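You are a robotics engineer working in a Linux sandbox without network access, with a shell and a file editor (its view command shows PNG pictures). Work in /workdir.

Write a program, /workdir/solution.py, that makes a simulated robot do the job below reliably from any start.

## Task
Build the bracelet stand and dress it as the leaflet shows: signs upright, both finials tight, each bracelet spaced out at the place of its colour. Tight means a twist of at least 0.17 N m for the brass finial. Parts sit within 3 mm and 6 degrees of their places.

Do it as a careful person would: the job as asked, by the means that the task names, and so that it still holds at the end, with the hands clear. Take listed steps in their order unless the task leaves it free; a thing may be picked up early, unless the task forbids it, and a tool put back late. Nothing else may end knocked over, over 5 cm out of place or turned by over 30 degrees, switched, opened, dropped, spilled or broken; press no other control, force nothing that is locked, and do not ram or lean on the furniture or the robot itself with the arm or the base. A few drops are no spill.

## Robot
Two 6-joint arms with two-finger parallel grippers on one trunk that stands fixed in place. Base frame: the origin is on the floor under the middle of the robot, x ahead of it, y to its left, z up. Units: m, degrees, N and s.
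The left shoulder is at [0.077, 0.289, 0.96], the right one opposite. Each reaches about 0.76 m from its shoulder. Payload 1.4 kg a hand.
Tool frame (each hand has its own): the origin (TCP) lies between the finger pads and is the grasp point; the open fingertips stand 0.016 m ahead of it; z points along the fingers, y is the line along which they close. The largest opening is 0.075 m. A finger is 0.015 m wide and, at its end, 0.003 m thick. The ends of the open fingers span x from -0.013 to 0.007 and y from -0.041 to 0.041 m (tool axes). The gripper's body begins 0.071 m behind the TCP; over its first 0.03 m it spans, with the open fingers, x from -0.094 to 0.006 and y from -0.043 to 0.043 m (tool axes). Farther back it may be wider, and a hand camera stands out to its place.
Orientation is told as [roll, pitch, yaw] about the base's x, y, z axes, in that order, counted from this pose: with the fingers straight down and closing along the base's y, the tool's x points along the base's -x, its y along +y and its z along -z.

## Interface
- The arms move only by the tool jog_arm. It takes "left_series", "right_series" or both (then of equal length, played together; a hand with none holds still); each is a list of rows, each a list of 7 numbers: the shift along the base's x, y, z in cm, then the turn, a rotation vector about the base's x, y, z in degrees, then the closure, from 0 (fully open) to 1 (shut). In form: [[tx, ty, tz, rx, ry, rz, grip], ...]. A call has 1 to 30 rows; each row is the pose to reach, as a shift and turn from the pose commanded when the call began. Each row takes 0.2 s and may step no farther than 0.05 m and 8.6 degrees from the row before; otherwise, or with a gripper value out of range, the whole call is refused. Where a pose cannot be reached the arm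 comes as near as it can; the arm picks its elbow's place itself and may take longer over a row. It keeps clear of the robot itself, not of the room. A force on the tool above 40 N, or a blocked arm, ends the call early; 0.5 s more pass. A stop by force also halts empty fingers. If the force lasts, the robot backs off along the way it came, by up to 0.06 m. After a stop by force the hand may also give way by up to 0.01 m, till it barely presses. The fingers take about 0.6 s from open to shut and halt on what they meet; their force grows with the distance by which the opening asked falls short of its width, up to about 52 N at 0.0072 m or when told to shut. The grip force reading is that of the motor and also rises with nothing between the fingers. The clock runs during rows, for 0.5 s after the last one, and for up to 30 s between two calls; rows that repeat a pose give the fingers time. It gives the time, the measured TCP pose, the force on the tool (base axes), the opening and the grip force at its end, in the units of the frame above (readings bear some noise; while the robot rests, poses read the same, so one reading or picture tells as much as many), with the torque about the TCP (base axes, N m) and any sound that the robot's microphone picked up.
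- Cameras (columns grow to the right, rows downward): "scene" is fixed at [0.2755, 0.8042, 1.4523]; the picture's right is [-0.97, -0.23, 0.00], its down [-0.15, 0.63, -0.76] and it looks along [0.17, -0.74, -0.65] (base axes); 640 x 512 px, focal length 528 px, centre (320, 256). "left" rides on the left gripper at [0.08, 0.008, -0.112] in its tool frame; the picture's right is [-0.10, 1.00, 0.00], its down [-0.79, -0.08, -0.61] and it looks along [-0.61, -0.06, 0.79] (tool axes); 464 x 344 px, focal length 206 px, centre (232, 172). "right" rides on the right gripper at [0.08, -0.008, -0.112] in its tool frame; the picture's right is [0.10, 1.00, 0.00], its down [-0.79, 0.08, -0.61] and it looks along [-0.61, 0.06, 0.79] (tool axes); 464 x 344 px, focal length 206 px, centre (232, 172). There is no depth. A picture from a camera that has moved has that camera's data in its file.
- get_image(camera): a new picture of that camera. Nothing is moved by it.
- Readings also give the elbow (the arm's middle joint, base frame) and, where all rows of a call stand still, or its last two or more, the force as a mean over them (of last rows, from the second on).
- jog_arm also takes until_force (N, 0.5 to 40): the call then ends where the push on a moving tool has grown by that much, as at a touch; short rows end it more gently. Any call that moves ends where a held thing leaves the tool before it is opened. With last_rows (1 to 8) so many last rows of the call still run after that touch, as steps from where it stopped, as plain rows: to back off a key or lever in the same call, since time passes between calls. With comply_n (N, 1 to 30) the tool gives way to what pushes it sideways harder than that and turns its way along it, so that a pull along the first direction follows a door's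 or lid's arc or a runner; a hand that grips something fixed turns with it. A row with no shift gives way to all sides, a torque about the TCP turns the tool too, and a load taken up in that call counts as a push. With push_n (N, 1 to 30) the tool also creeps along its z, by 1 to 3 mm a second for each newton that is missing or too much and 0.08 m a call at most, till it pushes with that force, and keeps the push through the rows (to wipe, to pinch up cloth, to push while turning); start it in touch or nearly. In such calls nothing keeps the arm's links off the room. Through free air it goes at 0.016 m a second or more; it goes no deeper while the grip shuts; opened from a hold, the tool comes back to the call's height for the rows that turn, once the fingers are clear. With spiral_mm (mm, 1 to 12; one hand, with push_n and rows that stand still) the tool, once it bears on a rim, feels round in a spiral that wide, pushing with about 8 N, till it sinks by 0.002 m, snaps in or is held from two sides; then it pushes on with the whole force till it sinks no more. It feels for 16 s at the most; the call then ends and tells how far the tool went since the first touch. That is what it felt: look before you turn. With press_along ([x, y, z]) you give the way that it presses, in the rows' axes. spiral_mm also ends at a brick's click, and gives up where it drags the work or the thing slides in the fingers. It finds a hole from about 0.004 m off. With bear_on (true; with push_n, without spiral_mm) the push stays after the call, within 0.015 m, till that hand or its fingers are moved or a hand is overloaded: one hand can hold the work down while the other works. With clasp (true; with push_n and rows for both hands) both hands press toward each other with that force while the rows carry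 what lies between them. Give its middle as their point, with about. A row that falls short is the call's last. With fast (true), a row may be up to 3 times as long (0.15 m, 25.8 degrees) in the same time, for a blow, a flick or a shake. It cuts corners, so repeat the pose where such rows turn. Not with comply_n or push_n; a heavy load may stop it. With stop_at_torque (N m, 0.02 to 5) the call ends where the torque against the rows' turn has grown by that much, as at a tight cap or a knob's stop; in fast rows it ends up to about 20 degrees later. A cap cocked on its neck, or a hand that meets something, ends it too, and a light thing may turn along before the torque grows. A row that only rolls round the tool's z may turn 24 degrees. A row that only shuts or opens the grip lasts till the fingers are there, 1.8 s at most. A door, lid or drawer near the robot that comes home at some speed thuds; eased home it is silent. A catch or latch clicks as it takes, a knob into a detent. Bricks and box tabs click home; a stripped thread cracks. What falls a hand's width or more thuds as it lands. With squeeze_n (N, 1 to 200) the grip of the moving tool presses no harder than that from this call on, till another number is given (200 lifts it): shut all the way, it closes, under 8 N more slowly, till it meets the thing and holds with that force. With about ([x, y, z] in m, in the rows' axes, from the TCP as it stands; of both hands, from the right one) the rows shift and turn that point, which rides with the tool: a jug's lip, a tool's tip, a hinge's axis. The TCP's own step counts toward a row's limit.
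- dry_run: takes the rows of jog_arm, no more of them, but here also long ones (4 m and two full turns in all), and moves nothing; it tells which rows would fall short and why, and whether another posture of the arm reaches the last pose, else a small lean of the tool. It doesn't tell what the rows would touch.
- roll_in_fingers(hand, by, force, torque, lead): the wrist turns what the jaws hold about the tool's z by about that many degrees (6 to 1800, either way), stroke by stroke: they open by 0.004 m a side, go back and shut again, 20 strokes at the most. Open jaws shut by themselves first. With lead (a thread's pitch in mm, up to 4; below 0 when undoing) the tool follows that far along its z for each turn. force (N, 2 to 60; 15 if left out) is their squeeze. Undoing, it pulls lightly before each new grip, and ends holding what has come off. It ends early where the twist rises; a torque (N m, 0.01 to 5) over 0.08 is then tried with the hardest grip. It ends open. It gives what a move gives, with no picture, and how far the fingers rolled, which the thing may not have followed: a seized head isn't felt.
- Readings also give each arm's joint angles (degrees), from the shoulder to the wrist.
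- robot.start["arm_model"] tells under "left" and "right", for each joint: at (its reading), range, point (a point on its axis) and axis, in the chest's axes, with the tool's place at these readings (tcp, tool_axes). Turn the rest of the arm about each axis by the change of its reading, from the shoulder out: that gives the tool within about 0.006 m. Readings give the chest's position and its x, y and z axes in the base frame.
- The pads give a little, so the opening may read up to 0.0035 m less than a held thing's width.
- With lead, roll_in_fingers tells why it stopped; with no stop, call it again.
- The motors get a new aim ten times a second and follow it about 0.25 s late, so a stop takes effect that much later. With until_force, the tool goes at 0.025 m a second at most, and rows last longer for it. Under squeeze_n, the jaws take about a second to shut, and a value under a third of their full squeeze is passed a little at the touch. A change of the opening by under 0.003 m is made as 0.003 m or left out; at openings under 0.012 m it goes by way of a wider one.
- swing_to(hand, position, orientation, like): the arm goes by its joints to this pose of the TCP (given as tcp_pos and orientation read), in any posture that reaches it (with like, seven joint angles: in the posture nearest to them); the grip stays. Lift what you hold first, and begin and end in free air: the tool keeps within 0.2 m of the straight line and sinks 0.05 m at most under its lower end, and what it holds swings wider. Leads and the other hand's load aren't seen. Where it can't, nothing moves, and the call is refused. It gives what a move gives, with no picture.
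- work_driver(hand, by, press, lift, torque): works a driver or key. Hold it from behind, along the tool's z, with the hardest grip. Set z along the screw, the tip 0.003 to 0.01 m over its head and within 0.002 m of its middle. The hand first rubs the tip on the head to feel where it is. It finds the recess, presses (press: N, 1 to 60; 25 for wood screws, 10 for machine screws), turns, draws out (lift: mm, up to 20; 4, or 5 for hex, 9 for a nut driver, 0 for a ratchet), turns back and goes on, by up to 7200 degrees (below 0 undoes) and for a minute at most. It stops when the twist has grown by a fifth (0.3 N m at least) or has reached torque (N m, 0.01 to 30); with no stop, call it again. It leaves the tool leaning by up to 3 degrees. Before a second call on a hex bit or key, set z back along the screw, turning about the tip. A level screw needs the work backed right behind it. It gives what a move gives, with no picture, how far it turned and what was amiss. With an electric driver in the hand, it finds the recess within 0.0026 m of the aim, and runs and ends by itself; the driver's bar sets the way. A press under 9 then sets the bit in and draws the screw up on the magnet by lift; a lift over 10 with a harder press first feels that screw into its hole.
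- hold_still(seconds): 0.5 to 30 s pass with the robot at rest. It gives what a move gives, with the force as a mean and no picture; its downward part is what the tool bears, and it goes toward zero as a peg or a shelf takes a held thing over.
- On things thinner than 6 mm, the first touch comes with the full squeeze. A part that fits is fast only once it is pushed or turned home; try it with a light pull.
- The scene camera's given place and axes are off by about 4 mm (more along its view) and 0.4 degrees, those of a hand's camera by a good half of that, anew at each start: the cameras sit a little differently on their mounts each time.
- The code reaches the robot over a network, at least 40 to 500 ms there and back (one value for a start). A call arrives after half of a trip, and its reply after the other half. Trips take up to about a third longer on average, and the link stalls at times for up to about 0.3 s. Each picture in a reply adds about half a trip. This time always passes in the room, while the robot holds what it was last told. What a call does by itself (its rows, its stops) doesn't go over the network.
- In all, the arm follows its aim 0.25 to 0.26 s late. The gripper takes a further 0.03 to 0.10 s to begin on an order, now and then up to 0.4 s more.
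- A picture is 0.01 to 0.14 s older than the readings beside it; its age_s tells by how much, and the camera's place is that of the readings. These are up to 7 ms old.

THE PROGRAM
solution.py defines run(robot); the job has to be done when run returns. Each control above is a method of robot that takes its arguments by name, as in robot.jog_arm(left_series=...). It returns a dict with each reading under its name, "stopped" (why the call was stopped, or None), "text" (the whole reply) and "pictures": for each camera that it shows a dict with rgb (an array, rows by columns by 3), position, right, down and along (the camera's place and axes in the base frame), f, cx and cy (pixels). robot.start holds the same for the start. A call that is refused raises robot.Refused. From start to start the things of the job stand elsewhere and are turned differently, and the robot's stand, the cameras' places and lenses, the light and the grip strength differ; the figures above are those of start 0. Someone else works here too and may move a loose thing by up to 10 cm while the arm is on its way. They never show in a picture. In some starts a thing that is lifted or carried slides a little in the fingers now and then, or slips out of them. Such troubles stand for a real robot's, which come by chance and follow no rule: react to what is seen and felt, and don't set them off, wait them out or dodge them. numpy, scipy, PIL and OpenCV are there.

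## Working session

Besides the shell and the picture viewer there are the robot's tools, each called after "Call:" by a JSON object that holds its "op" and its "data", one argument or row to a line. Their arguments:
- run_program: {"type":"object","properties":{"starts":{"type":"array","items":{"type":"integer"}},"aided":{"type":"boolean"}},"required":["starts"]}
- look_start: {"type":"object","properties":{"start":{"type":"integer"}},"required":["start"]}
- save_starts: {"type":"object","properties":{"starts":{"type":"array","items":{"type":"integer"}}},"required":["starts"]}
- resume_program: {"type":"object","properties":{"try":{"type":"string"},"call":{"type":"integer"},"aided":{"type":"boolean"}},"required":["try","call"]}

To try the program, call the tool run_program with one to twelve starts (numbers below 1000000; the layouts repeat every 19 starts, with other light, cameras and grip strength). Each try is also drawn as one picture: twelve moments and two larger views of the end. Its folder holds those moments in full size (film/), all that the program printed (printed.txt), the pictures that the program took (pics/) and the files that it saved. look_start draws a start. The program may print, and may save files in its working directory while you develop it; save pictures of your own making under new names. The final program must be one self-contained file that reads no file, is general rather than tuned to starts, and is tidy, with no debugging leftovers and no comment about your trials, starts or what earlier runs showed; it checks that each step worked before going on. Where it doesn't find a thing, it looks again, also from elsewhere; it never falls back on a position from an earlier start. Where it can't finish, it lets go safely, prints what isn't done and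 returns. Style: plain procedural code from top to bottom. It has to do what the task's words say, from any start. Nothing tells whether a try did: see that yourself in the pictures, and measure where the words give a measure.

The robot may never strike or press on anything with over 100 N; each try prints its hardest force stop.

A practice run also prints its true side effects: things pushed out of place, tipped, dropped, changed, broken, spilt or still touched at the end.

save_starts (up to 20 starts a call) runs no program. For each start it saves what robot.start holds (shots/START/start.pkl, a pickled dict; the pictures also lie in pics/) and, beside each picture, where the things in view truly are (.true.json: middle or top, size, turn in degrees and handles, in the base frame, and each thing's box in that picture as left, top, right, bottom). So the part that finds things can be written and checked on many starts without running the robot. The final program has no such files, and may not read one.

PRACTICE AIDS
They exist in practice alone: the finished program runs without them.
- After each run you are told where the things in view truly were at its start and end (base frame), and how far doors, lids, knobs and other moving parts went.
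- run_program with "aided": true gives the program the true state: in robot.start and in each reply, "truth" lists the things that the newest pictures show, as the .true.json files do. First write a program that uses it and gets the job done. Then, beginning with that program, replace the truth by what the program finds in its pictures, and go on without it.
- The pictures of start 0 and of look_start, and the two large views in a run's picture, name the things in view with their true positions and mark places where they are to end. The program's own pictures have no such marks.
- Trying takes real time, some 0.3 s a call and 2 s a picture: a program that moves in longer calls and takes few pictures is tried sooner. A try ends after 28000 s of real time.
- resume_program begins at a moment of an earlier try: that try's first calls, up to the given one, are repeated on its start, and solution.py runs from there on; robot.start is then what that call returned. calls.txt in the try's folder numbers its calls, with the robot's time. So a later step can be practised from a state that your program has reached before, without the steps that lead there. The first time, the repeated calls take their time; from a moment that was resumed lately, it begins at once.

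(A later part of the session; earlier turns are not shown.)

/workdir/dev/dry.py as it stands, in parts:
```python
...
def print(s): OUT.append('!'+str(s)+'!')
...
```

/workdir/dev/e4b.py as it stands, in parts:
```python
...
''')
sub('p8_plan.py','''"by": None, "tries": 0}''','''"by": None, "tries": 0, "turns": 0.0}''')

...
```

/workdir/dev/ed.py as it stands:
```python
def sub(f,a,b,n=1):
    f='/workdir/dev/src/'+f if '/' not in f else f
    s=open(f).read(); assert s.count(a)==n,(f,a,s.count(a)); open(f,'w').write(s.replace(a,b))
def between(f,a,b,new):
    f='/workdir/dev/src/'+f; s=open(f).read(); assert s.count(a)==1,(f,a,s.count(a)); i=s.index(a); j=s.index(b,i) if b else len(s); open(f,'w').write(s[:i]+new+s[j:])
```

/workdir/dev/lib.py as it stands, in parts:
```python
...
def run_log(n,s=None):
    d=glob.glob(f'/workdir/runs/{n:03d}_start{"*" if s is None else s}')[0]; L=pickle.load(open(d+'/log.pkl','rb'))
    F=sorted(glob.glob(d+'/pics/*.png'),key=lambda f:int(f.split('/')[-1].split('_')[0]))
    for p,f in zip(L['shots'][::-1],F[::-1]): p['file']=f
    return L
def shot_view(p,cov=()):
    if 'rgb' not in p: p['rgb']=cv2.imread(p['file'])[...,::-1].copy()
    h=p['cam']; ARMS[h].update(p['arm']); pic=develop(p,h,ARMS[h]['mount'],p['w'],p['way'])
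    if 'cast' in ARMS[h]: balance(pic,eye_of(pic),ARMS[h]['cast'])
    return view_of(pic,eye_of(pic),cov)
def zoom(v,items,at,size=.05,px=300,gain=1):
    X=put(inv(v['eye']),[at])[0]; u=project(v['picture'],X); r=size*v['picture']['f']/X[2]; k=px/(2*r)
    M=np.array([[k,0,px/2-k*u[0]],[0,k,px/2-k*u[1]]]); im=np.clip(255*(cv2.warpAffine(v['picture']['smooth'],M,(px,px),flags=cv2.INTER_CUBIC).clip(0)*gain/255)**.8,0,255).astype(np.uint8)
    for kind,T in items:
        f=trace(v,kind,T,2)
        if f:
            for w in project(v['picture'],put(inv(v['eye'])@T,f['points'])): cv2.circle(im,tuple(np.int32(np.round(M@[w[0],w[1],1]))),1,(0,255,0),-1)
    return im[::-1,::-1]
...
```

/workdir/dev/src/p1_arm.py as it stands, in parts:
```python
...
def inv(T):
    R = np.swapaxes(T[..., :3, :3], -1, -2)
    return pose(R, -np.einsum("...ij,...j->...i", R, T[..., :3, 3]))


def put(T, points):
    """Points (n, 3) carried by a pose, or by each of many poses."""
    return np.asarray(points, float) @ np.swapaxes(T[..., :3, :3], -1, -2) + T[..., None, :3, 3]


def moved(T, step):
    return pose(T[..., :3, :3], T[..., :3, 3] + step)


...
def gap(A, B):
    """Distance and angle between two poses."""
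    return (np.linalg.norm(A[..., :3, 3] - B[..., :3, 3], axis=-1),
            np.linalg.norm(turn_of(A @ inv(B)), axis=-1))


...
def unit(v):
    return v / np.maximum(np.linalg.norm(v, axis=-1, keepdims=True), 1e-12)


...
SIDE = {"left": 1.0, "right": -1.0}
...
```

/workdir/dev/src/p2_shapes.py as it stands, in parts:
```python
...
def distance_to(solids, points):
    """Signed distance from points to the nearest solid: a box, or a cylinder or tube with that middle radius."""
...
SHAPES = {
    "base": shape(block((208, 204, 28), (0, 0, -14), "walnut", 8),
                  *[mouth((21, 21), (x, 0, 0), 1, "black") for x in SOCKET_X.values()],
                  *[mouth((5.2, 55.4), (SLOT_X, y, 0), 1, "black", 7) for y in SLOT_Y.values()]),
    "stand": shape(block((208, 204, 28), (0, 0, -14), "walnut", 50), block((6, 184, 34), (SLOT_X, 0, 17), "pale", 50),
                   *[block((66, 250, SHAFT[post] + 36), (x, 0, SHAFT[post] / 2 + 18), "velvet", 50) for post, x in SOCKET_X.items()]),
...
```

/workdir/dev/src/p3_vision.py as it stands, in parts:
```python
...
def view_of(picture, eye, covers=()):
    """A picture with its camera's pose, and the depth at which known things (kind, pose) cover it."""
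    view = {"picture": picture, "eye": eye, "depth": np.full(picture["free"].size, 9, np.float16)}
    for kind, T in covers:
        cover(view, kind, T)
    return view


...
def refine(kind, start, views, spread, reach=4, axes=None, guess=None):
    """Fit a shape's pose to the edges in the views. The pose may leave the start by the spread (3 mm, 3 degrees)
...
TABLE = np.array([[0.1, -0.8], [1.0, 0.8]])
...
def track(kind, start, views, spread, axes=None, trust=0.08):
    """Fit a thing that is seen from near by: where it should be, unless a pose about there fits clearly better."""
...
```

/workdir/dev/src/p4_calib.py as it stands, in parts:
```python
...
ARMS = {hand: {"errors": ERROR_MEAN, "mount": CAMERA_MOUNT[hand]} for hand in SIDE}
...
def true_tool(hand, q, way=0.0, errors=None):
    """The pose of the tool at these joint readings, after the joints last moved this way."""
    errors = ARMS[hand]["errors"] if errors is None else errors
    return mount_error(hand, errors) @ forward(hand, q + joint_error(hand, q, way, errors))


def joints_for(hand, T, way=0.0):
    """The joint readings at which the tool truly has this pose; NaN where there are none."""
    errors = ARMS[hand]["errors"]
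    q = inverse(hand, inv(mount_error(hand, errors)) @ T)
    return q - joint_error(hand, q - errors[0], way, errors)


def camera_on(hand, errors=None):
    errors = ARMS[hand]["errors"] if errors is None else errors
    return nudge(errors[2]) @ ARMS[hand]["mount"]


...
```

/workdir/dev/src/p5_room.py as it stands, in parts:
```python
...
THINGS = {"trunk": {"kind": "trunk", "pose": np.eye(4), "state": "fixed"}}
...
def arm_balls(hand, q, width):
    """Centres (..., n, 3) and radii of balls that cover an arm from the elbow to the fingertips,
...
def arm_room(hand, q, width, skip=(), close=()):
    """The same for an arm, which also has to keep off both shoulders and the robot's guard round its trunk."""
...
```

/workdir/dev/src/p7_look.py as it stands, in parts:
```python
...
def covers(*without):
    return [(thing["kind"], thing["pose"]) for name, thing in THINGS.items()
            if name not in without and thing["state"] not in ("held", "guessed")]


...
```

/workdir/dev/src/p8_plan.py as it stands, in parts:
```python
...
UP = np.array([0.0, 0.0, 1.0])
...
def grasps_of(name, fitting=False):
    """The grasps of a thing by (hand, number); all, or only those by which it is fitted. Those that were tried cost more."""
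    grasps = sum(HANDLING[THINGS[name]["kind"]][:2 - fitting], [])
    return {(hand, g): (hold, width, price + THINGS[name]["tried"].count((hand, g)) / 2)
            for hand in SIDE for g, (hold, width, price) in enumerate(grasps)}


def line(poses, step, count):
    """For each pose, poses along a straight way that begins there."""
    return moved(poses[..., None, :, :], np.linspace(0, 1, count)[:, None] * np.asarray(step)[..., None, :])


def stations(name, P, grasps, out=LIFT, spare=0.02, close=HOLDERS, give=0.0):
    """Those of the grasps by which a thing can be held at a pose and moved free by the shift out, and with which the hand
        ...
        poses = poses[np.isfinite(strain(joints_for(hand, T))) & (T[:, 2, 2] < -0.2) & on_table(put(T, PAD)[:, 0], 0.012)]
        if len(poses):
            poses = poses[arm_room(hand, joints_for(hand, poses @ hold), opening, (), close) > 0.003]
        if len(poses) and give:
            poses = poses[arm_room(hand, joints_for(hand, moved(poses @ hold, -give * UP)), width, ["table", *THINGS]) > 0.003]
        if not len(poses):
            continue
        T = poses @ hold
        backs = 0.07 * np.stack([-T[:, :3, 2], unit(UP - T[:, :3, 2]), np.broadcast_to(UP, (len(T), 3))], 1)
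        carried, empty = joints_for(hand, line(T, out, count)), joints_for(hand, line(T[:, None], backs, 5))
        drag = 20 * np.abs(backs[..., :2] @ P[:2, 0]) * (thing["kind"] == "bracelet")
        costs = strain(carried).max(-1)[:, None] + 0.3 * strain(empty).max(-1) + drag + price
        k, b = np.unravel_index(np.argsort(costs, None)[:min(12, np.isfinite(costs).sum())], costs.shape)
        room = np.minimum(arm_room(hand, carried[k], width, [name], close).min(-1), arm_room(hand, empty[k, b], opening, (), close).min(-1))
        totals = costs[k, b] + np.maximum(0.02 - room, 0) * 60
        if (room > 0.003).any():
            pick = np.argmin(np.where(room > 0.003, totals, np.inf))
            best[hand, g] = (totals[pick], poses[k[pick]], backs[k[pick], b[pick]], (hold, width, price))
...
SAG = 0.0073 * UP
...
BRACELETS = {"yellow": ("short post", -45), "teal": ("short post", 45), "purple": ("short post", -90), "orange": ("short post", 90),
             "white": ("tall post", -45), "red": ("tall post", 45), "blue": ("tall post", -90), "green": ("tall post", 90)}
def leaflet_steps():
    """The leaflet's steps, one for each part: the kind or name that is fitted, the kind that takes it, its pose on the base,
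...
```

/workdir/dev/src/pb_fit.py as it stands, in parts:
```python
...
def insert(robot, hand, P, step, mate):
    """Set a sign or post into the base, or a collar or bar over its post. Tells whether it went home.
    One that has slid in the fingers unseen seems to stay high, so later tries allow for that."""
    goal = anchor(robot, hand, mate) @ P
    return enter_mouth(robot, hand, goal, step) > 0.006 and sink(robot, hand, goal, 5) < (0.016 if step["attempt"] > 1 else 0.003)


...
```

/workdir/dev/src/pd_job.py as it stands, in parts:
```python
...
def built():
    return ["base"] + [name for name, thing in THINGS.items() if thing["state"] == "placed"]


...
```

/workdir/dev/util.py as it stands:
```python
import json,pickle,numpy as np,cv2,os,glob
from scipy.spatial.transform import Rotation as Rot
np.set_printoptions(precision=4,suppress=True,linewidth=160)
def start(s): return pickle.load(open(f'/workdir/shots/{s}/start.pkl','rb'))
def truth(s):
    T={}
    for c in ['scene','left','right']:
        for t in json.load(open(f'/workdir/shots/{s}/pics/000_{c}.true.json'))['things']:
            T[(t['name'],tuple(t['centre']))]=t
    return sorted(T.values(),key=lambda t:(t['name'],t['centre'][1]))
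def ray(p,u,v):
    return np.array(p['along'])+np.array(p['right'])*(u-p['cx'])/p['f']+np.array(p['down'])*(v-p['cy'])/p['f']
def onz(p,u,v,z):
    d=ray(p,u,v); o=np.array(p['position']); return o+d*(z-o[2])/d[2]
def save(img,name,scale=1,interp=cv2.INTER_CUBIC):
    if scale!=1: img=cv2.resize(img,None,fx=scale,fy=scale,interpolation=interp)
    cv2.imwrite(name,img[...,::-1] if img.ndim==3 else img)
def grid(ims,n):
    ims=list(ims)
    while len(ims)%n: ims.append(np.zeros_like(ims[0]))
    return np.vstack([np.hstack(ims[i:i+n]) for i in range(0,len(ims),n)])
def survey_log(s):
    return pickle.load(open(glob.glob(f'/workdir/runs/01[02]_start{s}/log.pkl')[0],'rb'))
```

```bash
cd /workdir/dev; cat sh1.py; export OMP_NUM_THREADS=1; rm -f /tmp/o.png; python sh1.py 063:100 "range(250,256)" 2>&1 | tail -3
```

```text
from lib import *
L=run_log(*map(int,sys.argv[1].split(':'))); ims=[]
idx=eval(sys.argv[2]) if len(sys.argv)>2 else range(len(L['shots']))
size=float(sys.argv[3]) if len(sys.argv)>3 else .06
for i in idx:
    p=L['shots'][i]; v=shot_view(p); h=p['cam']; T=v['eye']@inv(camera_on(h))
    items=[(t['kind'],T@p['hold'] if t['state']=='held' else t['pose']) for n,t in p['things'].items() if n not in('trunk','leaflet') and (t['state']=='held' or gap(t['pose'],T)[0]<.2)]
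    im=np.ascontiguousarray(zoom(v,items if len(sys.argv)<5 else [],put(T,[[0,0,.02]])[0],size,330)); cv2.putText(im,str(i),(3,14),0,.5,(255,0,0)); ims.append(im)
save(grid(ims,4),'/tmp/o.png')
```

View /tmp/o.png

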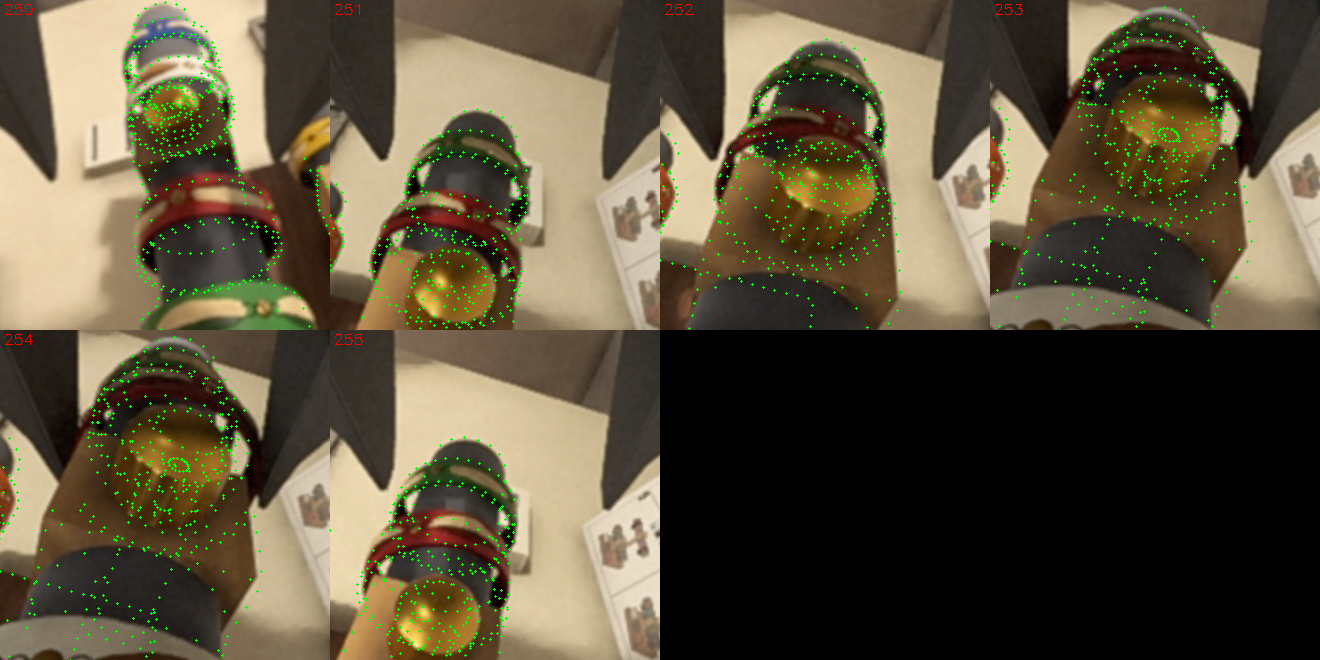

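```bash
cd /workdir/dev; grep "^@\|CHECK.*\(red\|white\) brac" ../runs/063_start100/dbg.txt | tail -32 | cut -c1-100; sed -n '/def zoom/,/^def /p;/def shot_view/,/^def /p' lib.py util.py
```

```text
@ 41 hover red bracelet call 839 shot 181 cpu 138
  CHECK red bracelet [-2.1 -0.5 0.1] 1.201 0.4839 0.4839 0.1959
@ 42 step red bracelet call 869 shot 190 cpu 140
  CHECK red bracelet [-0.489 0.101 -0.041] 1.912 0.6132 0.6132 0.2891
@ 43 step blue bracelet call 870 shot 191 cpu 141
@ 44 hover blue bracelet call 883 shot 194 cpu 142
@ 45 step green bracelet call 899 shot 199 cpu 143
@ 46 hover green bracelet call 912 shot 202 cpu 145
@ 47 step yellow bracelet call 930 shot 208 cpu 146
@ 48 step yellow bracelet call 961 shot 217 cpu 149
@ 49 step purple bracelet call 962 shot 218 cpu 149
@ 50 step white bracelet call 966 shot 220 cpu 150
  CHECK white bracelet [3.6 -0.7 0.0] 1.708 0.5466 0.5466 0.3334
  CHECK white bracelet [3.4 -0.3 0.1] 1.654 0.4461 0.4461 0.1949
@ 51 step white bracelet call 984 shot 226 cpu 152
  CHECK white bracelet [0.801 -0.549 -0.032] 3.732 0.5315 0.5315 0.1267
@ 52 step white bracelet call 999 shot 231 cpu 153
  CHECK white bracelet [-1.4 0.2 -0.1] 1.304 0.4242 0.4242 0.268
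@ 53 step blue bracelet call 1000 shot 232 cpu 154
@ 54 step blue bracelet call 1021 shot 239 cpu 156
@ 55 step teal bracelet call 1022 shot 240 cpu 156
@ 56 step orange bracelet call 1030 shot 242 cpu 157
@ 57 step red bracelet call 1035 shot 244 cpu 158
  CHECK red bracelet [4.7 -0.1 0.0] 1.071 0.4492 0.4492 0.1728
  CHECK red bracelet [3.7 -0.2 0.0] 3.839 0.4948 0.4948 0.3581
@ 58 step red bracelet call 1055 shot 250 cpu 160
  CHECK red bracelet [-3.9 0.3 -0.0] 0.6038 0.4858 0.4858 0.2511
@ 59 step red bracelet call 1073 shot 255 cpu 162
  CHECK red bracelet [4.5 -0.0 0.0] 0.3709 0.5601 0.5601 0.2064
@ 60 step red bracelet call 1097 shot 263 cpu 164
  CHECK red bracelet [-1.0 -0.1 -0.0] 2.174 0.4837 0.4837 0.2044
@ 61 step green bracelet call 1102 shot 264 cpu 164
def shot_view(p,cov=()):
    if 'rgb' not in p: p['rgb']=cv2.imread(p['file'])[...,::-1].copy()
    h=p['cam']; ARMS[h].update(p['arm']); pic=develop(p,h,ARMS[h]['mount'],p['w'],p['way'])
    if 'cast' in ARMS[h]: balance(pic,eye_of(pic),ARMS[h]['cast'])
    return view_of(pic,eye_of(pic),cov)
def zoom(v,items,at,size=.05,px=300,gain=1):
def zoom(v,items,at,size=.05,px=300,gain=1):
    X=put(inv(v['eye']),[at])[0]; u=project(v['picture'],X); r=size*v['picture']['f']/X[2]; k=px/(2*r)
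    M=np.array([[k,0,px/2-k*u[0]],[0,k,px/2-k*u[1]]]); im=np.clip(255*(cv2.warpAffine(v['picture']['smooth'],M,(px,px),flags=cv2.INTER_CUBIC).clip(0)*gain/255)**.8,0,255).astype(np.uint8)
    for kind,T in items:
        f=trace(v,kind,T,2)
        if f:
            for w in project(v['picture'],put(inv(v['eye'])@T,f['points'])): cv2.circle(im,tuple(np.int32(np.round(M@[w[0],w[1],1]))),1,(0,255,0),-1)
    return im[::-1,::-1]
def load_run(n,s,count=None):
```

```bash
cd /workdir/dev; cat > sh2.py <<'EOF'
"""sh2.py RUN:START "name" idx : zoom on a named thing with its place drawn"""
from lib import *
L=run_log(*map(int,sys.argv[1].split(':'))); ims=[]; name=sys.argv[2]
step=[s for s in leaflet_steps() if s['part']==name][0]
for i in eval(sys.argv[3]):
    p=L['shots'][i]; v=shot_view(p); P=p['things']['base']['pose']@step['place']
    im=np.ascontiguousarray(zoom(v,[('bracelet',P)],P[:3,3],.07,330)); cv2.putText(im,str(i),(3,14),0,.5,(255,0,0)); ims.append(im)
save(grid(ims,4),'/tmp/o.png')
EOF
export OMP_NUM_THREADS=1; rm -f /tmp/o.png; python sh2.py 063:100 "red bracelet" "[190,207,242,243,244,245,250,255,263,264,265,221]" 2>&1 | tail -3
```

```text
(no output)
```

View /tmp/o.png

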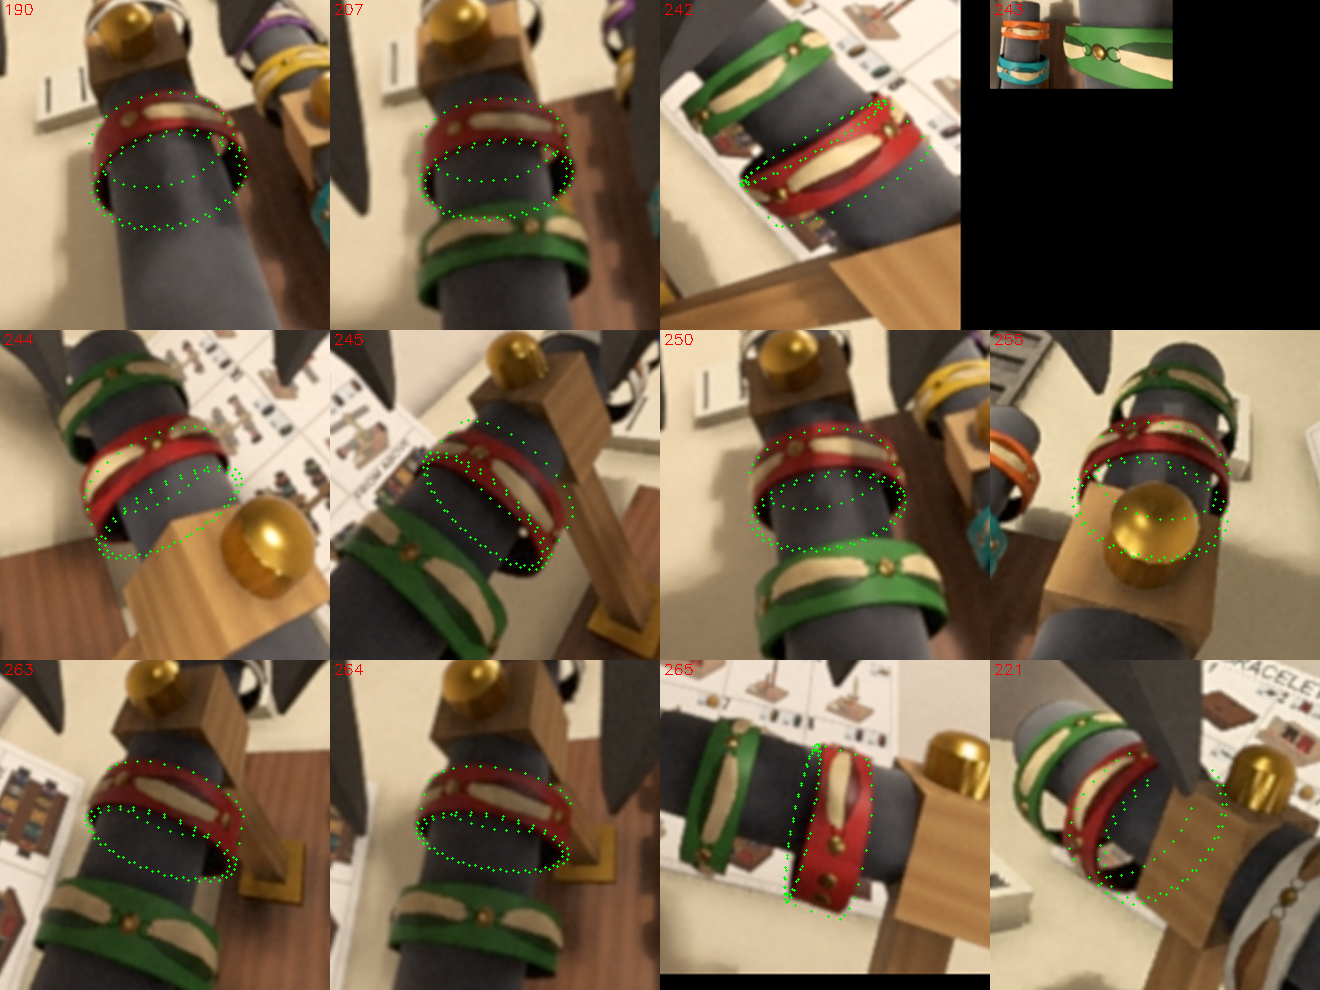

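```bash
cd /workdir/dev; cat > ringtrace.py <<'EOF'
"""ringtrace.py RUN:START idx colours : measure hung rings in each shot"""
from lib import *
L=run_log(*map(int,sys.argv[1].split(':'))); steps={s['part'].split()[0]:s for s in leaflet_steps()}
for i in eval(sys.argv[2]):
    p=L['shots'][i]; THINGS.clear(); THINGS.update(p['things']); base=THINGS['base']['pose']; o='%d %s call %d '%(i,p['cam'],p['call']); v0=shot_view(p)
    for c in sys.argv[3].split(','):
        m=c+' bracelet'; P=base@steps[c]['place']
        if THINGS[m]['state']!='placed': o+=' %s -'%c; continue
        bar=min((b for b in THINGS if THINGS[b]['kind']=='bar'),key=lambda b:gap(THINGS[b]['pose'],P)[0]); B=THINGS[bar]['pose']
        v=view_of(v0['picture'],v0['eye'],covers(bar,'base'))
        seen,share,_,_=refine('base',base,[v],[3,3,2,.5,.5,1],5); O=seen@inv(base) if share>.6 else np.eye(4)
        seen,mb=track('bar',O@B,[v],[2,2,1,1,1,1.5]); O=seen@inv(B) if mb>.4 else O
        v=view_of(v['picture'],v['eye'],covers(m)); a,ma=track('hung bracelet',O@P,[v],[5,1,.5,1,1,7],O@P,0.)
        o+=' | %s %5.1f (%.2f bar %.2f)'%(c,(inv(O@P)@a)[0,3]*1000,ma,mb) if ma>.25 else ' | %s ?'%c
    print(o)
EOF
export OMP_NUM_THREADS=1; python ringtrace.py 063:100 "range(204,223)" white,red,blue,green; awk '/@ 47 /{f=1} /@ 50 /{f=0} f' ../runs/063_start100/dbg.txt | grep -v "base \[\|mate \[" | cut -c1-100
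```

```text
204 left call 918  | white ? | red  -3.3 (0.48 bar 0.37) | blue ? green -
205 left call 921  | white ? | red  -3.3 (0.43 bar 0.39) | blue ? green -
206 left call 924  | white ? | red  -3.6 (0.45 bar 0.38) | blue ? green -
207 left call 929  | white  -2.4 (0.52 bar 0.50) | red  -0.6 (0.55 bar 0.50) | blue  -0.7 (0.30 bar 0.50) | green  -1.4 (0.55 bar 0.50)
208 right call 934  | white   0.7 (0.60 bar 0.55) | red ? | blue  -1.4 (0.62 bar 0.55) | green  -2.3 (0.43 bar 0.55)
209 right call 936  | white  -1.0 (0.46 bar 0.70) | red   0.5 (0.58 bar 0.70) | blue  -1.8 (0.49 bar 0.70) | green  -0.7 (0.58 bar 0.70)
210 right call 940  | white  -0.2 (0.52 bar 0.54) | red ? | blue  -1.9 (0.63 bar 0.54) | green   1.1 (0.41 bar 0.54)
211 right call 942  | white   1.1 (0.35 bar 0.39) | red ? | blue  -1.8 (0.67 bar 0.39) | green ?
212 right call 946  | white   0.7 (0.56 bar 0.36) | red ? | blue  -1.5 (0.61 bar 0.36) | green ?
213 right call 947  | white   0.7 (0.55 bar 0.28) | red ? | blue  -1.6 (0.61 bar 0.28) | green ?
214 right call 950  | white   0.7 (0.49 bar 0.44) | red ? | blue  -1.3 (0.65 bar 0.44) | green ?
215 right call 953  | white   0.7 (0.51 bar 0.42) | red ? | blue  -1.5 (0.69 bar 0.42) | green ?
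216 right call 956  | white   0.9 (0.50 bar 0.37) | red ? | blue  -1.3 (0.67 bar 0.37) | green ?
217 right call 961  | white   3.7 (0.46 bar 0.54) | red ? | blue  -2.0 (0.60 bar 0.54) | green ?
218 right call 963  | white   3.2 (0.59 bar 0.48) | red   5.0 (0.38 bar 0.48) | blue  -1.9 (0.63 bar 0.48) | green   0.7 (0.41 bar 0.48)
219 right call 965  | white ? | red   0.8 (0.31 bar 0.63) | blue  -2.2 (0.59 bar 0.63) | green   1.0 (0.28 bar 0.63)
220 right call 967  | white   3.6 (0.55 bar 0.64) | red   4.7 (0.52 bar 0.64) | blue  -2.2 (0.58 bar 0.64) | green  -0.1 (0.71 bar 0.64)
221 right call 969  | white   3.4 (0.45 bar 0.61) | red   1.9 (0.49 bar 0.61) | blue  -1.9 (0.65 bar 0.61) | green  -1.9 (0.63 bar 0.61)
222 right call 972  | white   3.5 (0.48 bar 0.59) | red   5.5 (0.57 bar 0.59) | blue  -1.2 (0.54 bar 0.59) | green   0.7 (0.77 bar 0.59)
@ 47 step yellow bracelet call 930 shot 208 cpu 146
  CHECK yellow bracelet [1.9 -0.1 -0.1] 1.086 0.6457 0.6457 0.2127
  CHECK yellow bracelet [1.9 -0.2 0.0] 1.461 0.5113 0.5113 0.1048
  take yellow bracelet ('right', 3) [0.339 -0.041 0.833] tool z [-0.000 0.001 -1.000]
  seen [-1.3 0.4 -0.0 0.0 0.0 -0.3] 0.483
  seen [-0.4 -0.1 -0.1 -0.0 -0.0 -1.3] 0.5685
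  at [1.0 -0.3 -0.4 -0.1 0.1 0.1]
  width 0.0668 0.065
  hold [-0.5 0.1 -0.4 -0.0 0.3 0.3] 0.2862 0.185 0.0668
  hold [-0.0 0.0 0.0 0.0 -0.0 0.0] 0.3708 0.3708 0.0668
  hung [0.8 -1.0 -0.2 -0.2 0.2 0.3] 0
  hold [-0.0 0.0 0.0 -0.0 0.0 -0.0] 0.4251 0.4251 0.0668
  hung [2.8 0.8 0.6 -0.1 -0.2 -0.0] 0.716
  hold [-0.0 0.0 0.0 -0.0 -0.0 -0.0] 0.3835 0.3835 0.0668
  hung [3.6 -2.1 1.0 -0.5 -0.4 -0.1] 0.08572
  hold [-0.0 0.0 0.0 -0.0 0.0 0.0] 0.4058 0.4058 0.0668
  hung [3.2 -0.2 1.1 -0.3 -0.2 -0.0] 1.511
@ 48 step yellow bracelet call 961 shot 217 cpu 149
  CHECK yellow bracelet [-0.503 -0.211 -0.035] 0.09489 0.5516 0.5516 0.2836
@ 49 step purple bracelet call 962 shot 218 cpu 149
  CHECK purple bracelet [-0.322 -0.057 -0.067] 0.3425 0.5417 0.5417 0.244
  CHECK purple bracelet [0.349 -0.320 -0.026] 0.6971 0.6021 0.6021 0.2993
```

```bash
cd /workdir/dev; sed -n 1,25p src/p5_room.py; sed -n 43,125p src/p5_room.py; cat > /tmp/t.py <<'EOF'
import sys; sys.path.insert(0,'/workdir/dev')
from lib import *
np.set_printoptions(precision=3,suppress=True,linewidth=200)
for run,i,name in (((63,100),216,'yellow bracelet'),):
    L=run_log(*run); p=L['shots'][i]; THINGS.clear(); THINGS.update(p['things']); v=shot_view(p); h=p['cam']; q=v['picture']['q']
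    T=true_tool(h,q); print(T, q)
    for dz in (0,.02,.04,.06):
        c,r,_=arm_balls(h,joints_for(h,moved(T,dz*UP)),.075)
        for other in ('white bracelet','red bracelet'):
            t=THINGS[other]; fr,ha,mi=SHAPES['bracelet']['solids']; d=distance_to((t['pose']@fr,ha,mi),c)-r; k=d.argmin(); print(dz,other,d.min(),k,put(inv(moved(T,dz*UP)),c[k:k+1]),r[k])
EOF
OMP_NUM_THREADS=1 python /tmp/t.py
```

```text
# ---------------------------------------------------------------- room to move

RANDOM = np.random.default_rng(3)
THINGS = {"trunk": {"kind": "trunk", "pose": np.eye(4), "state": "fixed"}}
# A finger row by row: tool z, the x where it begins, and its thickness (mm).
FINGER = [(16, -9, 3), (8, -14, 4.5), (0, -19, 6), (-10, -26, 8), (-20, -37, 11), (-30, -49, 15), (-40, -69, 19), (-48, -92, 22)]
FINGER_POINTS = np.array([[x, y, z, 0] for z, low, thick in FINGER for x in np.linspace(low, 6, 3 - low // 40) for y in (0, thick)]) / 1000
BODY_BALLS = np.array([[x, y, -86, 15] for x in (-79, -56, -32, -9) for y in (-28, 0, 28)]
                      + [[x, y, z, 0] for x in (-94, 6) for y in (-43, -21, 0, 21, 43) for z in (-71, -101)]
                      + [[-44, 0, z, 34] for z in (-115, -140, -166)] + [[x, 0, -122, 10] for x in (10, 30, 50)]) / 1000


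def arm_balls(hand, q, width):
    """Centres (..., n, 3) and radii of balls that cover an arm from the elbow to the fingertips,
    and the centres of the hand's balls as the robot itself reckons them."""
    elbow, knuckle, wrist, tool = chain(hand, q + ARMS[hand]["errors"][0])
    finger = FINGER_POINTS + [0, width / 2, 0, 0]
    own = np.vstack([finger, finger * [1, -1, 1, 1], BODY_BALLS, [0.085, 0.008 * SIDE[hand], -0.119, 0.02]])
    forearm = np.stack([elbow + part * (knuckle - elbow) for part in (0, 0.25, 0.5, 0.75, 1)], -2)
    centres = np.concatenate([put(true_tool(hand, q), own[:, :3]), put(wrist, [[-0.045, 0, 0], [0, 0, -0.037]]), forearm], -2)
    return centres, np.r_[own[:, 3], 0.04, 0.04, 0.06, 0.06, 0.055, 0.05, 0.05], put(forward(hand, q), own[:, :3])


def arm_room(hand, q, width, skip=(), close=()):
    """The same for an arm, which also has to keep off both shoulders and the robot's guard round its trunk."""
    centres, radii, reckoned = arm_balls(hand, q, width)
    guard = distance_to(SHAPES["guard"]["solids"], reckoned.reshape(-1, 3)).reshape(reckoned.shape[:-1]) - radii[:-7] - 0.008
    other = np.linalg.norm(centres - shoulder(OTHER[hand]), axis=-1) - radii - 0.11
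    own = np.linalg.norm(centres[..., :-5, :] - shoulder(hand), axis=-1) - radii[:-5] - 0.075
    return np.min([room_round(centres, radii, skip, close), other.min(-1), own.min(-1), guard.min(-1)], 0)


def thing_room(kind, poses, skip=(), close=()):
    """The same for a thing at these poses."""
    form = SHAPES[kind]
    return room_round(put(poses, np.vstack([form["edges"][:90, :3], form["skin"][:40, :3]])), 0.0, skip, close)


def load_room(hand, q):
    """The room round an arm as it now grips, with what it holds."""
    arm = ARMS[hand]
    room = arm_room(hand, q, max(arm["width"], FULL_OPEN * (1 - arm["grip"])))
    return np.minimum(room, thing_room(THINGS[arm["held"]]["kind"], true_tool(hand, q) @ arm["hold"])) if arm["held"] else room


def strain(q):
    """How awkward a posture is; infinite if it is out of range."""
    margin = np.minimum(q - JOINT_RANGE[:, 0], JOINT_RANGE[:, 1] - q) - LEAST_BEND - [0, 0, 0, 0, 10, 0]
    cost = (np.maximum(1 - margin / 20, 0) ** 2).sum(-1) + (((q - [0, 30, 80, 40, 90, 0]) / [150, 150, 150, 200, 120, 250]) ** 2).sum(-1)
    return np.where((margin > 2.5).all(-1), cost, np.inf)


def is_free(hand, a, b, ends, wanted):
    """Whether the straight way between two postures has the wanted room, of which less is asked near the route's ends."""
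    q = np.linspace(a, b, int(np.abs(b - a).max() / 1.5) + 2)
    asked = np.min([room - 0.003 + 0.002 * np.maximum(np.abs(q - end).max(1) - 3, 0) for end, room in ends], 0)
    return all((load_room(hand, q[k::4]) > np.minimum(asked[k::4], wanted)).all() for k in range(min(4, len(q))))


def shortest_free(hand, nodes, ends, wanted):
    """The shortest free way from the first of these postures to the second by way of the others, or None."""
    lengths = np.linalg.norm((nodes[:, None] - nodes) * [1, 1, 1, 0.6, 0.6, 0.3], axis=-1) + 8
    free = set()
    for _ in range(300):
        before = dijkstra(lengths, indices=1, directed=False, return_predecessors=True)[1]
        if before[0] < 0:
            break
        way = [0]
        while way[-1] != 1:
            way.append(before[way[-1]])
        for i, j in zip(way, way[1:]):
            if (i, j) not in free and not is_free(hand, nodes[i], nodes[j], ends, wanted):
                lengths[i, j] = lengths[j, i] = np.inf
                break
            free.add((i, j))
        else:
            return list(nodes[way[1:]])
    return None


def roomy(hand, poses, wanted):
    """The postures for those of these tool poses that the arm reaches with the wanted room."""
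    q = joints_for(hand, poses)
    q = q[np.isfinite(strain(q))]
    return q[load_room(hand, q) > wanted]


def route(hand, start, goal, wanted):
    """Postures by which the arm gets from one posture to another with the wanted room; None if there are none.
    Ways that go up or back from both ends are tried first, then detours, and last ways high over everything."""
    ends = [(q, load_room(hand, q)) for q in (start, goal)]
    if is_free(hand, start, goal, ends, wanted):
        return [goal]
    exits = [moved(T, length * unit(way)) for T in true_tool(hand, np.array([start, goal])) for length in (0.03, 0.07, 0.12, 0.18, 0.25)
             for way in (AXES[2], -T[:3, 2], AXES[2] + 0.6 * unit((shoulder(hand) - T[:3, 3]) * [1, 1, 0]))]
    nodes = np.vstack([start, goal, roomy(hand, np.array(exits), 0.0)])
    first, second = RANDOM.choice(nodes, (2, 600))
    tools = true_tool(hand, first + RANDOM.random((600, 1)) * (second - first))
    steps = (RANDOM.normal(size=(600, 6)) * [50, 50, 60, 12, 12, 15] + [-20, 0, 50, 0, 0, 0]) * RANDOM.uniform(0.1, 1.6, (600, 1))
    detours = roomy(hand, pose(rot(steps[:, 3:]) @ tools[:, :3, :3], tools[:, :3, 3] + steps[:, :3] / 1000), wanted + 0.003)
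    high = roomy(hand, np.array([moved(downward(SIDE[hand] * heading, tilt), shoulder(hand) + rot(SIDE[hand] * heading * AXES[2]) @ [reach, 0, 0.12])
                                 for heading in range(-75, 51, 25) for reach, tilt in ((0.26, 25), (0.42, 40))]), wanted)
    for more in (detours[:0], detours[:25], high, np.vstack([high, detours[25:100]])):
        if corners := shortest_free(hand, np.vstack([nodes, more]), ends, wanted):
            return corners
    return None
[[-0.021 -1.    -0.01   0.337]
 [-1.     0.02   0.004 -0.06 ]
 [-0.004  0.01  -1.     0.845]
 [ 0.     0.     0.     1.   ]] [ 47.669  31.358  94.555  50.342  90.33  -41.234]
0 white bracelet 0.013203791573537273 141 [[-0.014 -0.059 -0.048]] 0.0
0 red bracelet 0.014350982681477338 133 [[-0.092 -0.059 -0.048]] 0.0
0.02 white bracelet 0.005977055066764263 141 [[-0.014 -0.059 -0.048]] 0.0
0.02 red bracelet 0.008050394740443514 133 [[-0.092 -0.059 -0.048]] 0.0
0.04 white bracelet 0.008585177152651911 141 [[-0.014 -0.059 -0.048]] 0.0
0.04 red bracelet 0.010362740295286001 133 [[-0.092 -0.059 -0.048]] 0.0
0.06 white bracelet 0.015975569767432855 119 [[-0.008 -0.052 -0.03 ]] 0.0
0.06 red bracelet 0.020702384759285892 133 [[-0.092 -0.059 -0.048]] 0.0
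```

```bash
cd /workdir/dev; cat > sh3.py <<'EOF'
"""sh3.py RUN:START "name" idx : zoom on a named thing with its believed pose drawn"""
from lib import *
ims=[]; name=sys.argv[2]; L=run_log(*map(int,sys.argv[1].split(':')))
for i in eval(sys.argv[3]):
    p=L['shots'][i]; v=shot_view(p); t=p['things'][name]; P=v['eye']@inv(camera_on(p['cam']))@p['hold'] if t['state']=='held' else t['pose']
    im=np.ascontiguousarray(zoom(v,[(t['kind'],P)],P[:3,3],float(sys.argv[4]) if len(sys.argv)>4 else .055,330,1.3)); cv2.putText(im,'%d %s'%(i,t['state']),(3,14),0,.5,(255,0,0)); ims.append(im)
save(grid(ims,4),'/tmp/o.png')
EOF
export OMP_NUM_THREADS=1; rm -f /tmp/o.png; python sh3.py 063:104 "blue bracelet" "range(209,225)" 2>&1 | tail -3
```

```text
(no output)
```

View /tmp/o.png

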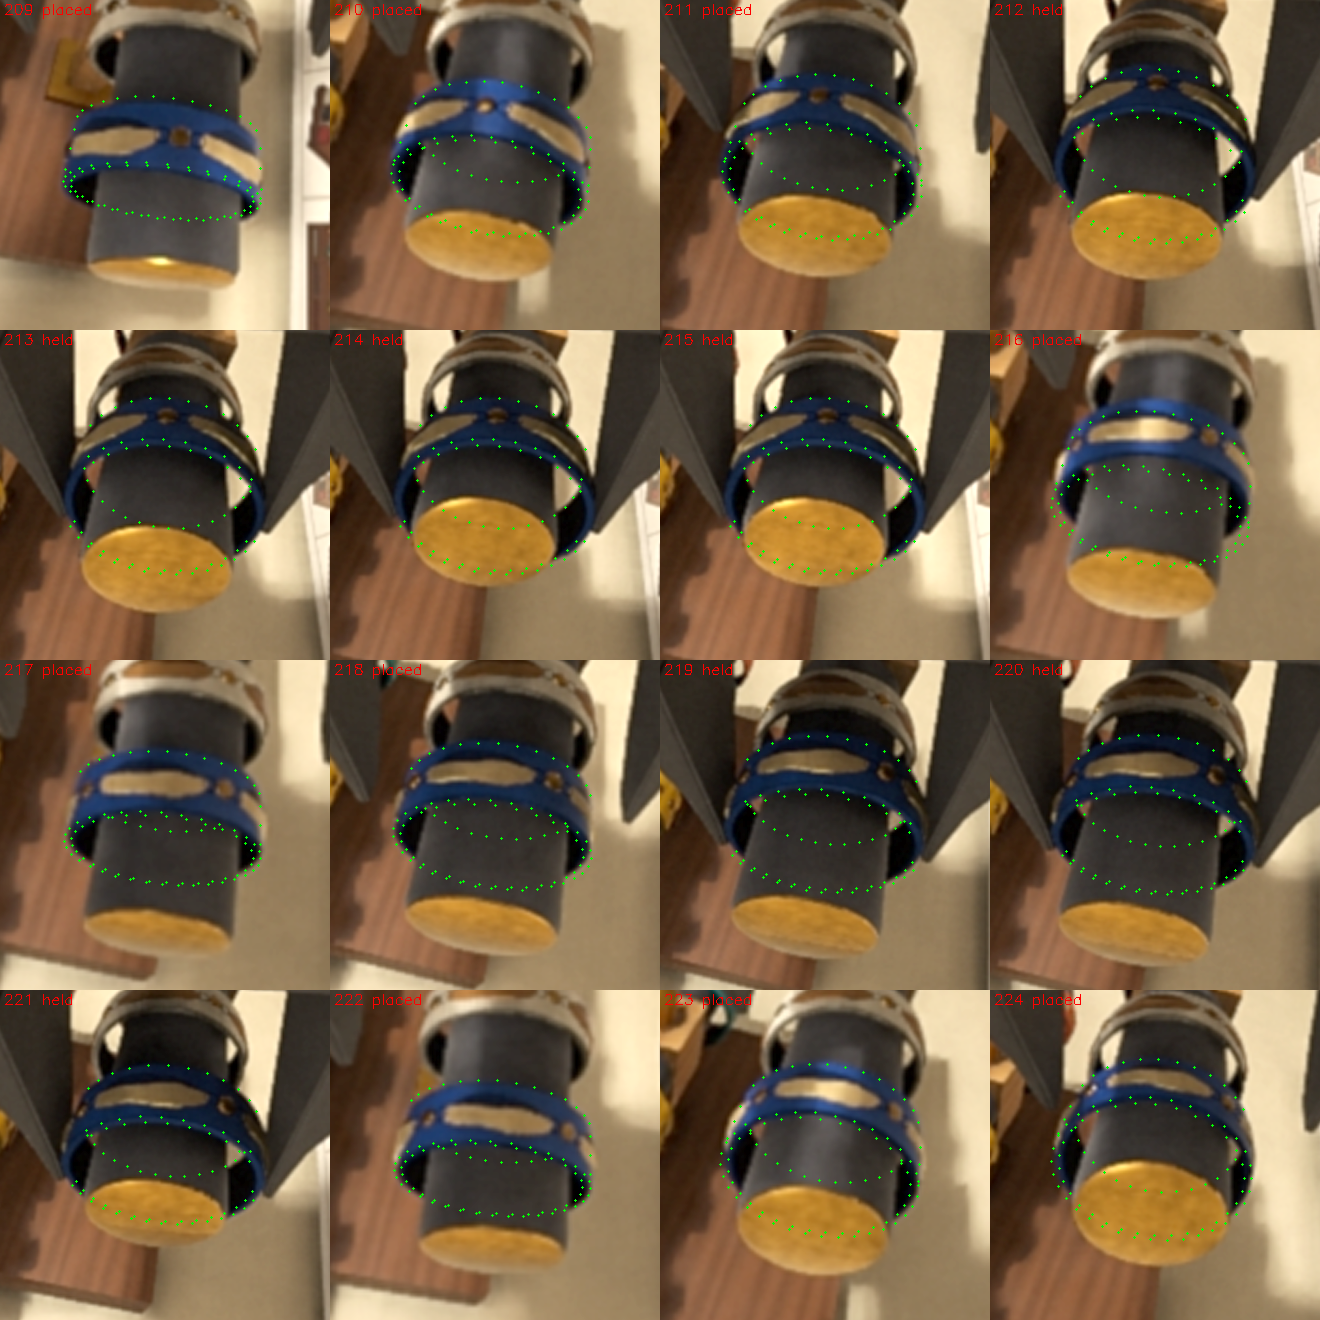

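```bash
cd /workdir/dev; cat > /tmp/e.py <<'EOF'
import sys; sys.path.insert(0,'/workdir/dev')
from ed import *
sub('p8_plan.py','''        backs = 0.07 * np.stack([-T[:, :3, 2], unit(UP - T[:, :3, 2]), np.broadcast_to(UP, (len(T), 3))], 1)
''','''        up = unit(UP - T[:, 2:3, 1] * T[:, :3, 1])
        backs = 0.07 * np.stack([-T[:, :3, 2], unit(up - T[:, :3, 2]), up], 1)
''')
EOF
python /tmp/e.py; cat > /tmp/t.py <<'EOF'
import sys; sys.path.insert(0,'/workdir/dev')
from lib import *
np.set_printoptions(precision=2,suppress=True,linewidth=200)
for run in ((63,100),(63,104),(63,106)):
    L=run_log(*run); st=L['marks'][-1][2]; THINGS.clear(); THINGS.update(st['things']); TABLE[:]=st['table']
    for h in SIDE: ARMS[h].update(st['arms'][h])
    for t in THINGS.values(): t['tried']=[]
    for c in BRACELETS:
        name=c+' bracelet'; o=c.ljust(7)
        for close in (built(),[]):
            f=stations(name,THINGS[name]['pose'],grasps_of(name,True),SAG,.01,close); ks=sorted(f,key=lambda k:f[k][0])
            o+=' | %d:'%len(f)
            for k in ks[:2]:
                cost,P,back,(G,_,_)=f[k]; q=joints_for(k[0],line(P@G,back,8)); room=arm_room(k[0],q,.075,[name]).min()
                o+=' %s%d %.2f z%s room %.0f'%(k[0][0],k[1],cost,(P@G)[:2,2],room*1000)
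        print(o)
EOF
OMP_NUM_THREADS=1 python /tmp/t.py
```

```text
yellow  | 17: r3 0.19 z[0. 0.] room 5 r4 0.20 z[0.   0.17] room 5 | 15: l4 0.92 z[ 0.25 -0.18] room 14 l3 0.94 z[ 0.26 -0.01] room 14
teal    | 21: l4 0.19 z[-0.   -0.17] room 5 l3 0.21 z[-0. -0.] room 5 | 15: r4 0.94 z[0.26 0.17] room 14 r3 0.95 z[ 0.26 -0.01] room 14
purple  | 20: r3 0.18 z[0. 0.] room 5 r2 0.21 z[-0.   -0.17] room 5 | 19: l4 0.95 z[ 0.25 -0.18] room 14 r3 0.95 z[ 0.26 -0.01] room 14
orange  | 21: l3 0.18 z[-0. -0.] room 5 l4 0.20 z[-0.   -0.17] room 5 | 21: l3 0.92 z[ 0.26 -0.01] room 14 l4 0.96 z[ 0.25 -0.18] room 14
white   | 20: r4 0.17 z[0.26 0.17] room 10 r5 0.20 z[0.25 0.34] room 13 | 14: r5 0.86 z[0.01 0.34] room 15 r6 0.86 z[0.01 0.5 ] room 15
red     | 21: l4 0.19 z[ 0.25 -0.18] room 10 l5 0.20 z[ 0.23 -0.35] room 13 | 15: l5 0.89 z[ 0.23 -0.35] room 13 r5 0.92 z[0.25 0.34] room 13
blue    | 21: r4 0.16 z[0.26 0.17] room 14 r3 0.17 z[ 0.26 -0.01] room 14 | 21: r5 0.81 z[0.01 0.34] room 15 r4 0.85 z[0.26 0.17] room 14
green   | 21: l4 0.17 z[ 0.25 -0.18] room 14 l5 0.21 z[ 0.23 -0.35] room 14 | 21: l4 0.85 z[ 0.25 -0.18] room 14 l5 0.89 z[ 0.23 -0.35] room 14
yellow  | 19: r4 0.20 z[-0.    0.17] room 5 r3 0.20 z[-0.  0.] room 5 | 15: l4 0.95 z[ 0.26 -0.17] room 14 l3 0.95 z[0.26 0.  ] room 14
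teal    | 19: l3 0.20 z[ 0. -0.] room 5 l4 0.23 z[ 0.   -0.17] room 5 | 15: r4 0.92 z[0.25 0.17] room 14 r3 0.94 z[0.26 0.  ] room 14
purple  | 21: r3 0.18 z[-0.  0.] room 5 r4 0.21 z[-0.    0.17] room 5 | 21: r3 0.94 z[0.26 0.  ] room 14 l4 0.96 z[ 0.26 -0.17] room 14
orange  | 21: l3 0.21 z[ 0. -0.] room 5 l2 0.22 z[-0.    0.17] room 5 | 21: r4 0.95 z[0.25 0.17] room 14 r5 0.96 z[0.24 0.34] room 14
white   | 21: r4 0.18 z[0.25 0.17] room 10 r5 0.20 z[0.24 0.34] room 13 | 15: r5 0.89 z[0.24 0.34] room 13 l5 0.93 z[ 0.24 -0.34] room 13
red     | 21: l4 0.18 z[ 0.26 -0.17] room 10 l3 0.21 z[0.26 0.  ] room 9 | 15: l5 0.86 z[ 0.   -0.34] room 15 l6 0.89 z[ 0.  -0.5] room 15
blue    | 21: r4 0.17 z[0.25 0.17] room 14 r3 0.20 z[0.26 0.  ] room 14 | 21: r4 0.85 z[0.25 0.17] room 14 r3 0.88 z[0.26 0.  ] room 14
green   | 21: l3 0.18 z[0.26 0.  ] room 14 l4 0.18 z[ 0.26 -0.17] room 14 | 21: l5 0.83 z[ 0.   -0.34] room 15 l3 0.86 z[0.26 0.  ] room 14
yellow  | 17: r4 0.18 z[-0.    0.17] room 5 l4 0.20 z[ 0.   -0.17] room 5 | 15: l3 0.91 z[0.26 0.  ] room 14 l4 0.92 z[ 0.26 -0.17] room 14
teal    | 20: l3 0.17 z[ 0. -0.] room 5 l4 0.20 z[ 0.   -0.17] room 5 | 16: r4 0.92 z[0.25 0.17] room 14 r5 0.95 z[0.24 0.34] room 13
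purple  | 21: r3 0.17 z[-0.  0.] room 5 r4 0.18 z[-0.    0.17] room 5 | 20: r3 0.90 z[0.26 0.  ] room 14 l4 0.92 z[ 0.26 -0.17] room 14
orange  | 21: l3 0.18 z[ 0. -0.] room 5 l2 0.18 z[-0.    0.17] room 5 | 21: l3 0.94 z[0.26 0.  ] room 14 r5 0.96 z[0.24 0.34] room 14
white   | 19: r4 0.18 z[0.25 0.17] room 10 r5 0.19 z[0.24 0.34] room 13 | 15: r5 0.88 z[0.24 0.34] room 13 l5 0.89 z[ 0.24 -0.34] room 13
red     | 20: l4 0.15 z[ 0.26 -0.17] room 10 l3 0.16 z[0.26 0.  ] room 9 | 15: l6 0.88 z[ 0.  -0.5] room 15 l5 0.88 z[ 0.   -0.34] room 15
blue    | 22: r4 0.16 z[0.25 0.17] room 14 r5 0.19 z[0.24 0.34] room 14 | 22: r4 0.84 z[0.25 0.17] room 14 r5 0.88 z[0.24 0.34] room 14
green   | 21: l3 0.14 z[0.26 0.  ] room 14 l4 0.16 z[ 0.26 -0.17] room 14 | 21: l3 0.83 z[0.26 0.  ] room 14 l4 0.84 z[ 0.26 -0.17] room 14
```

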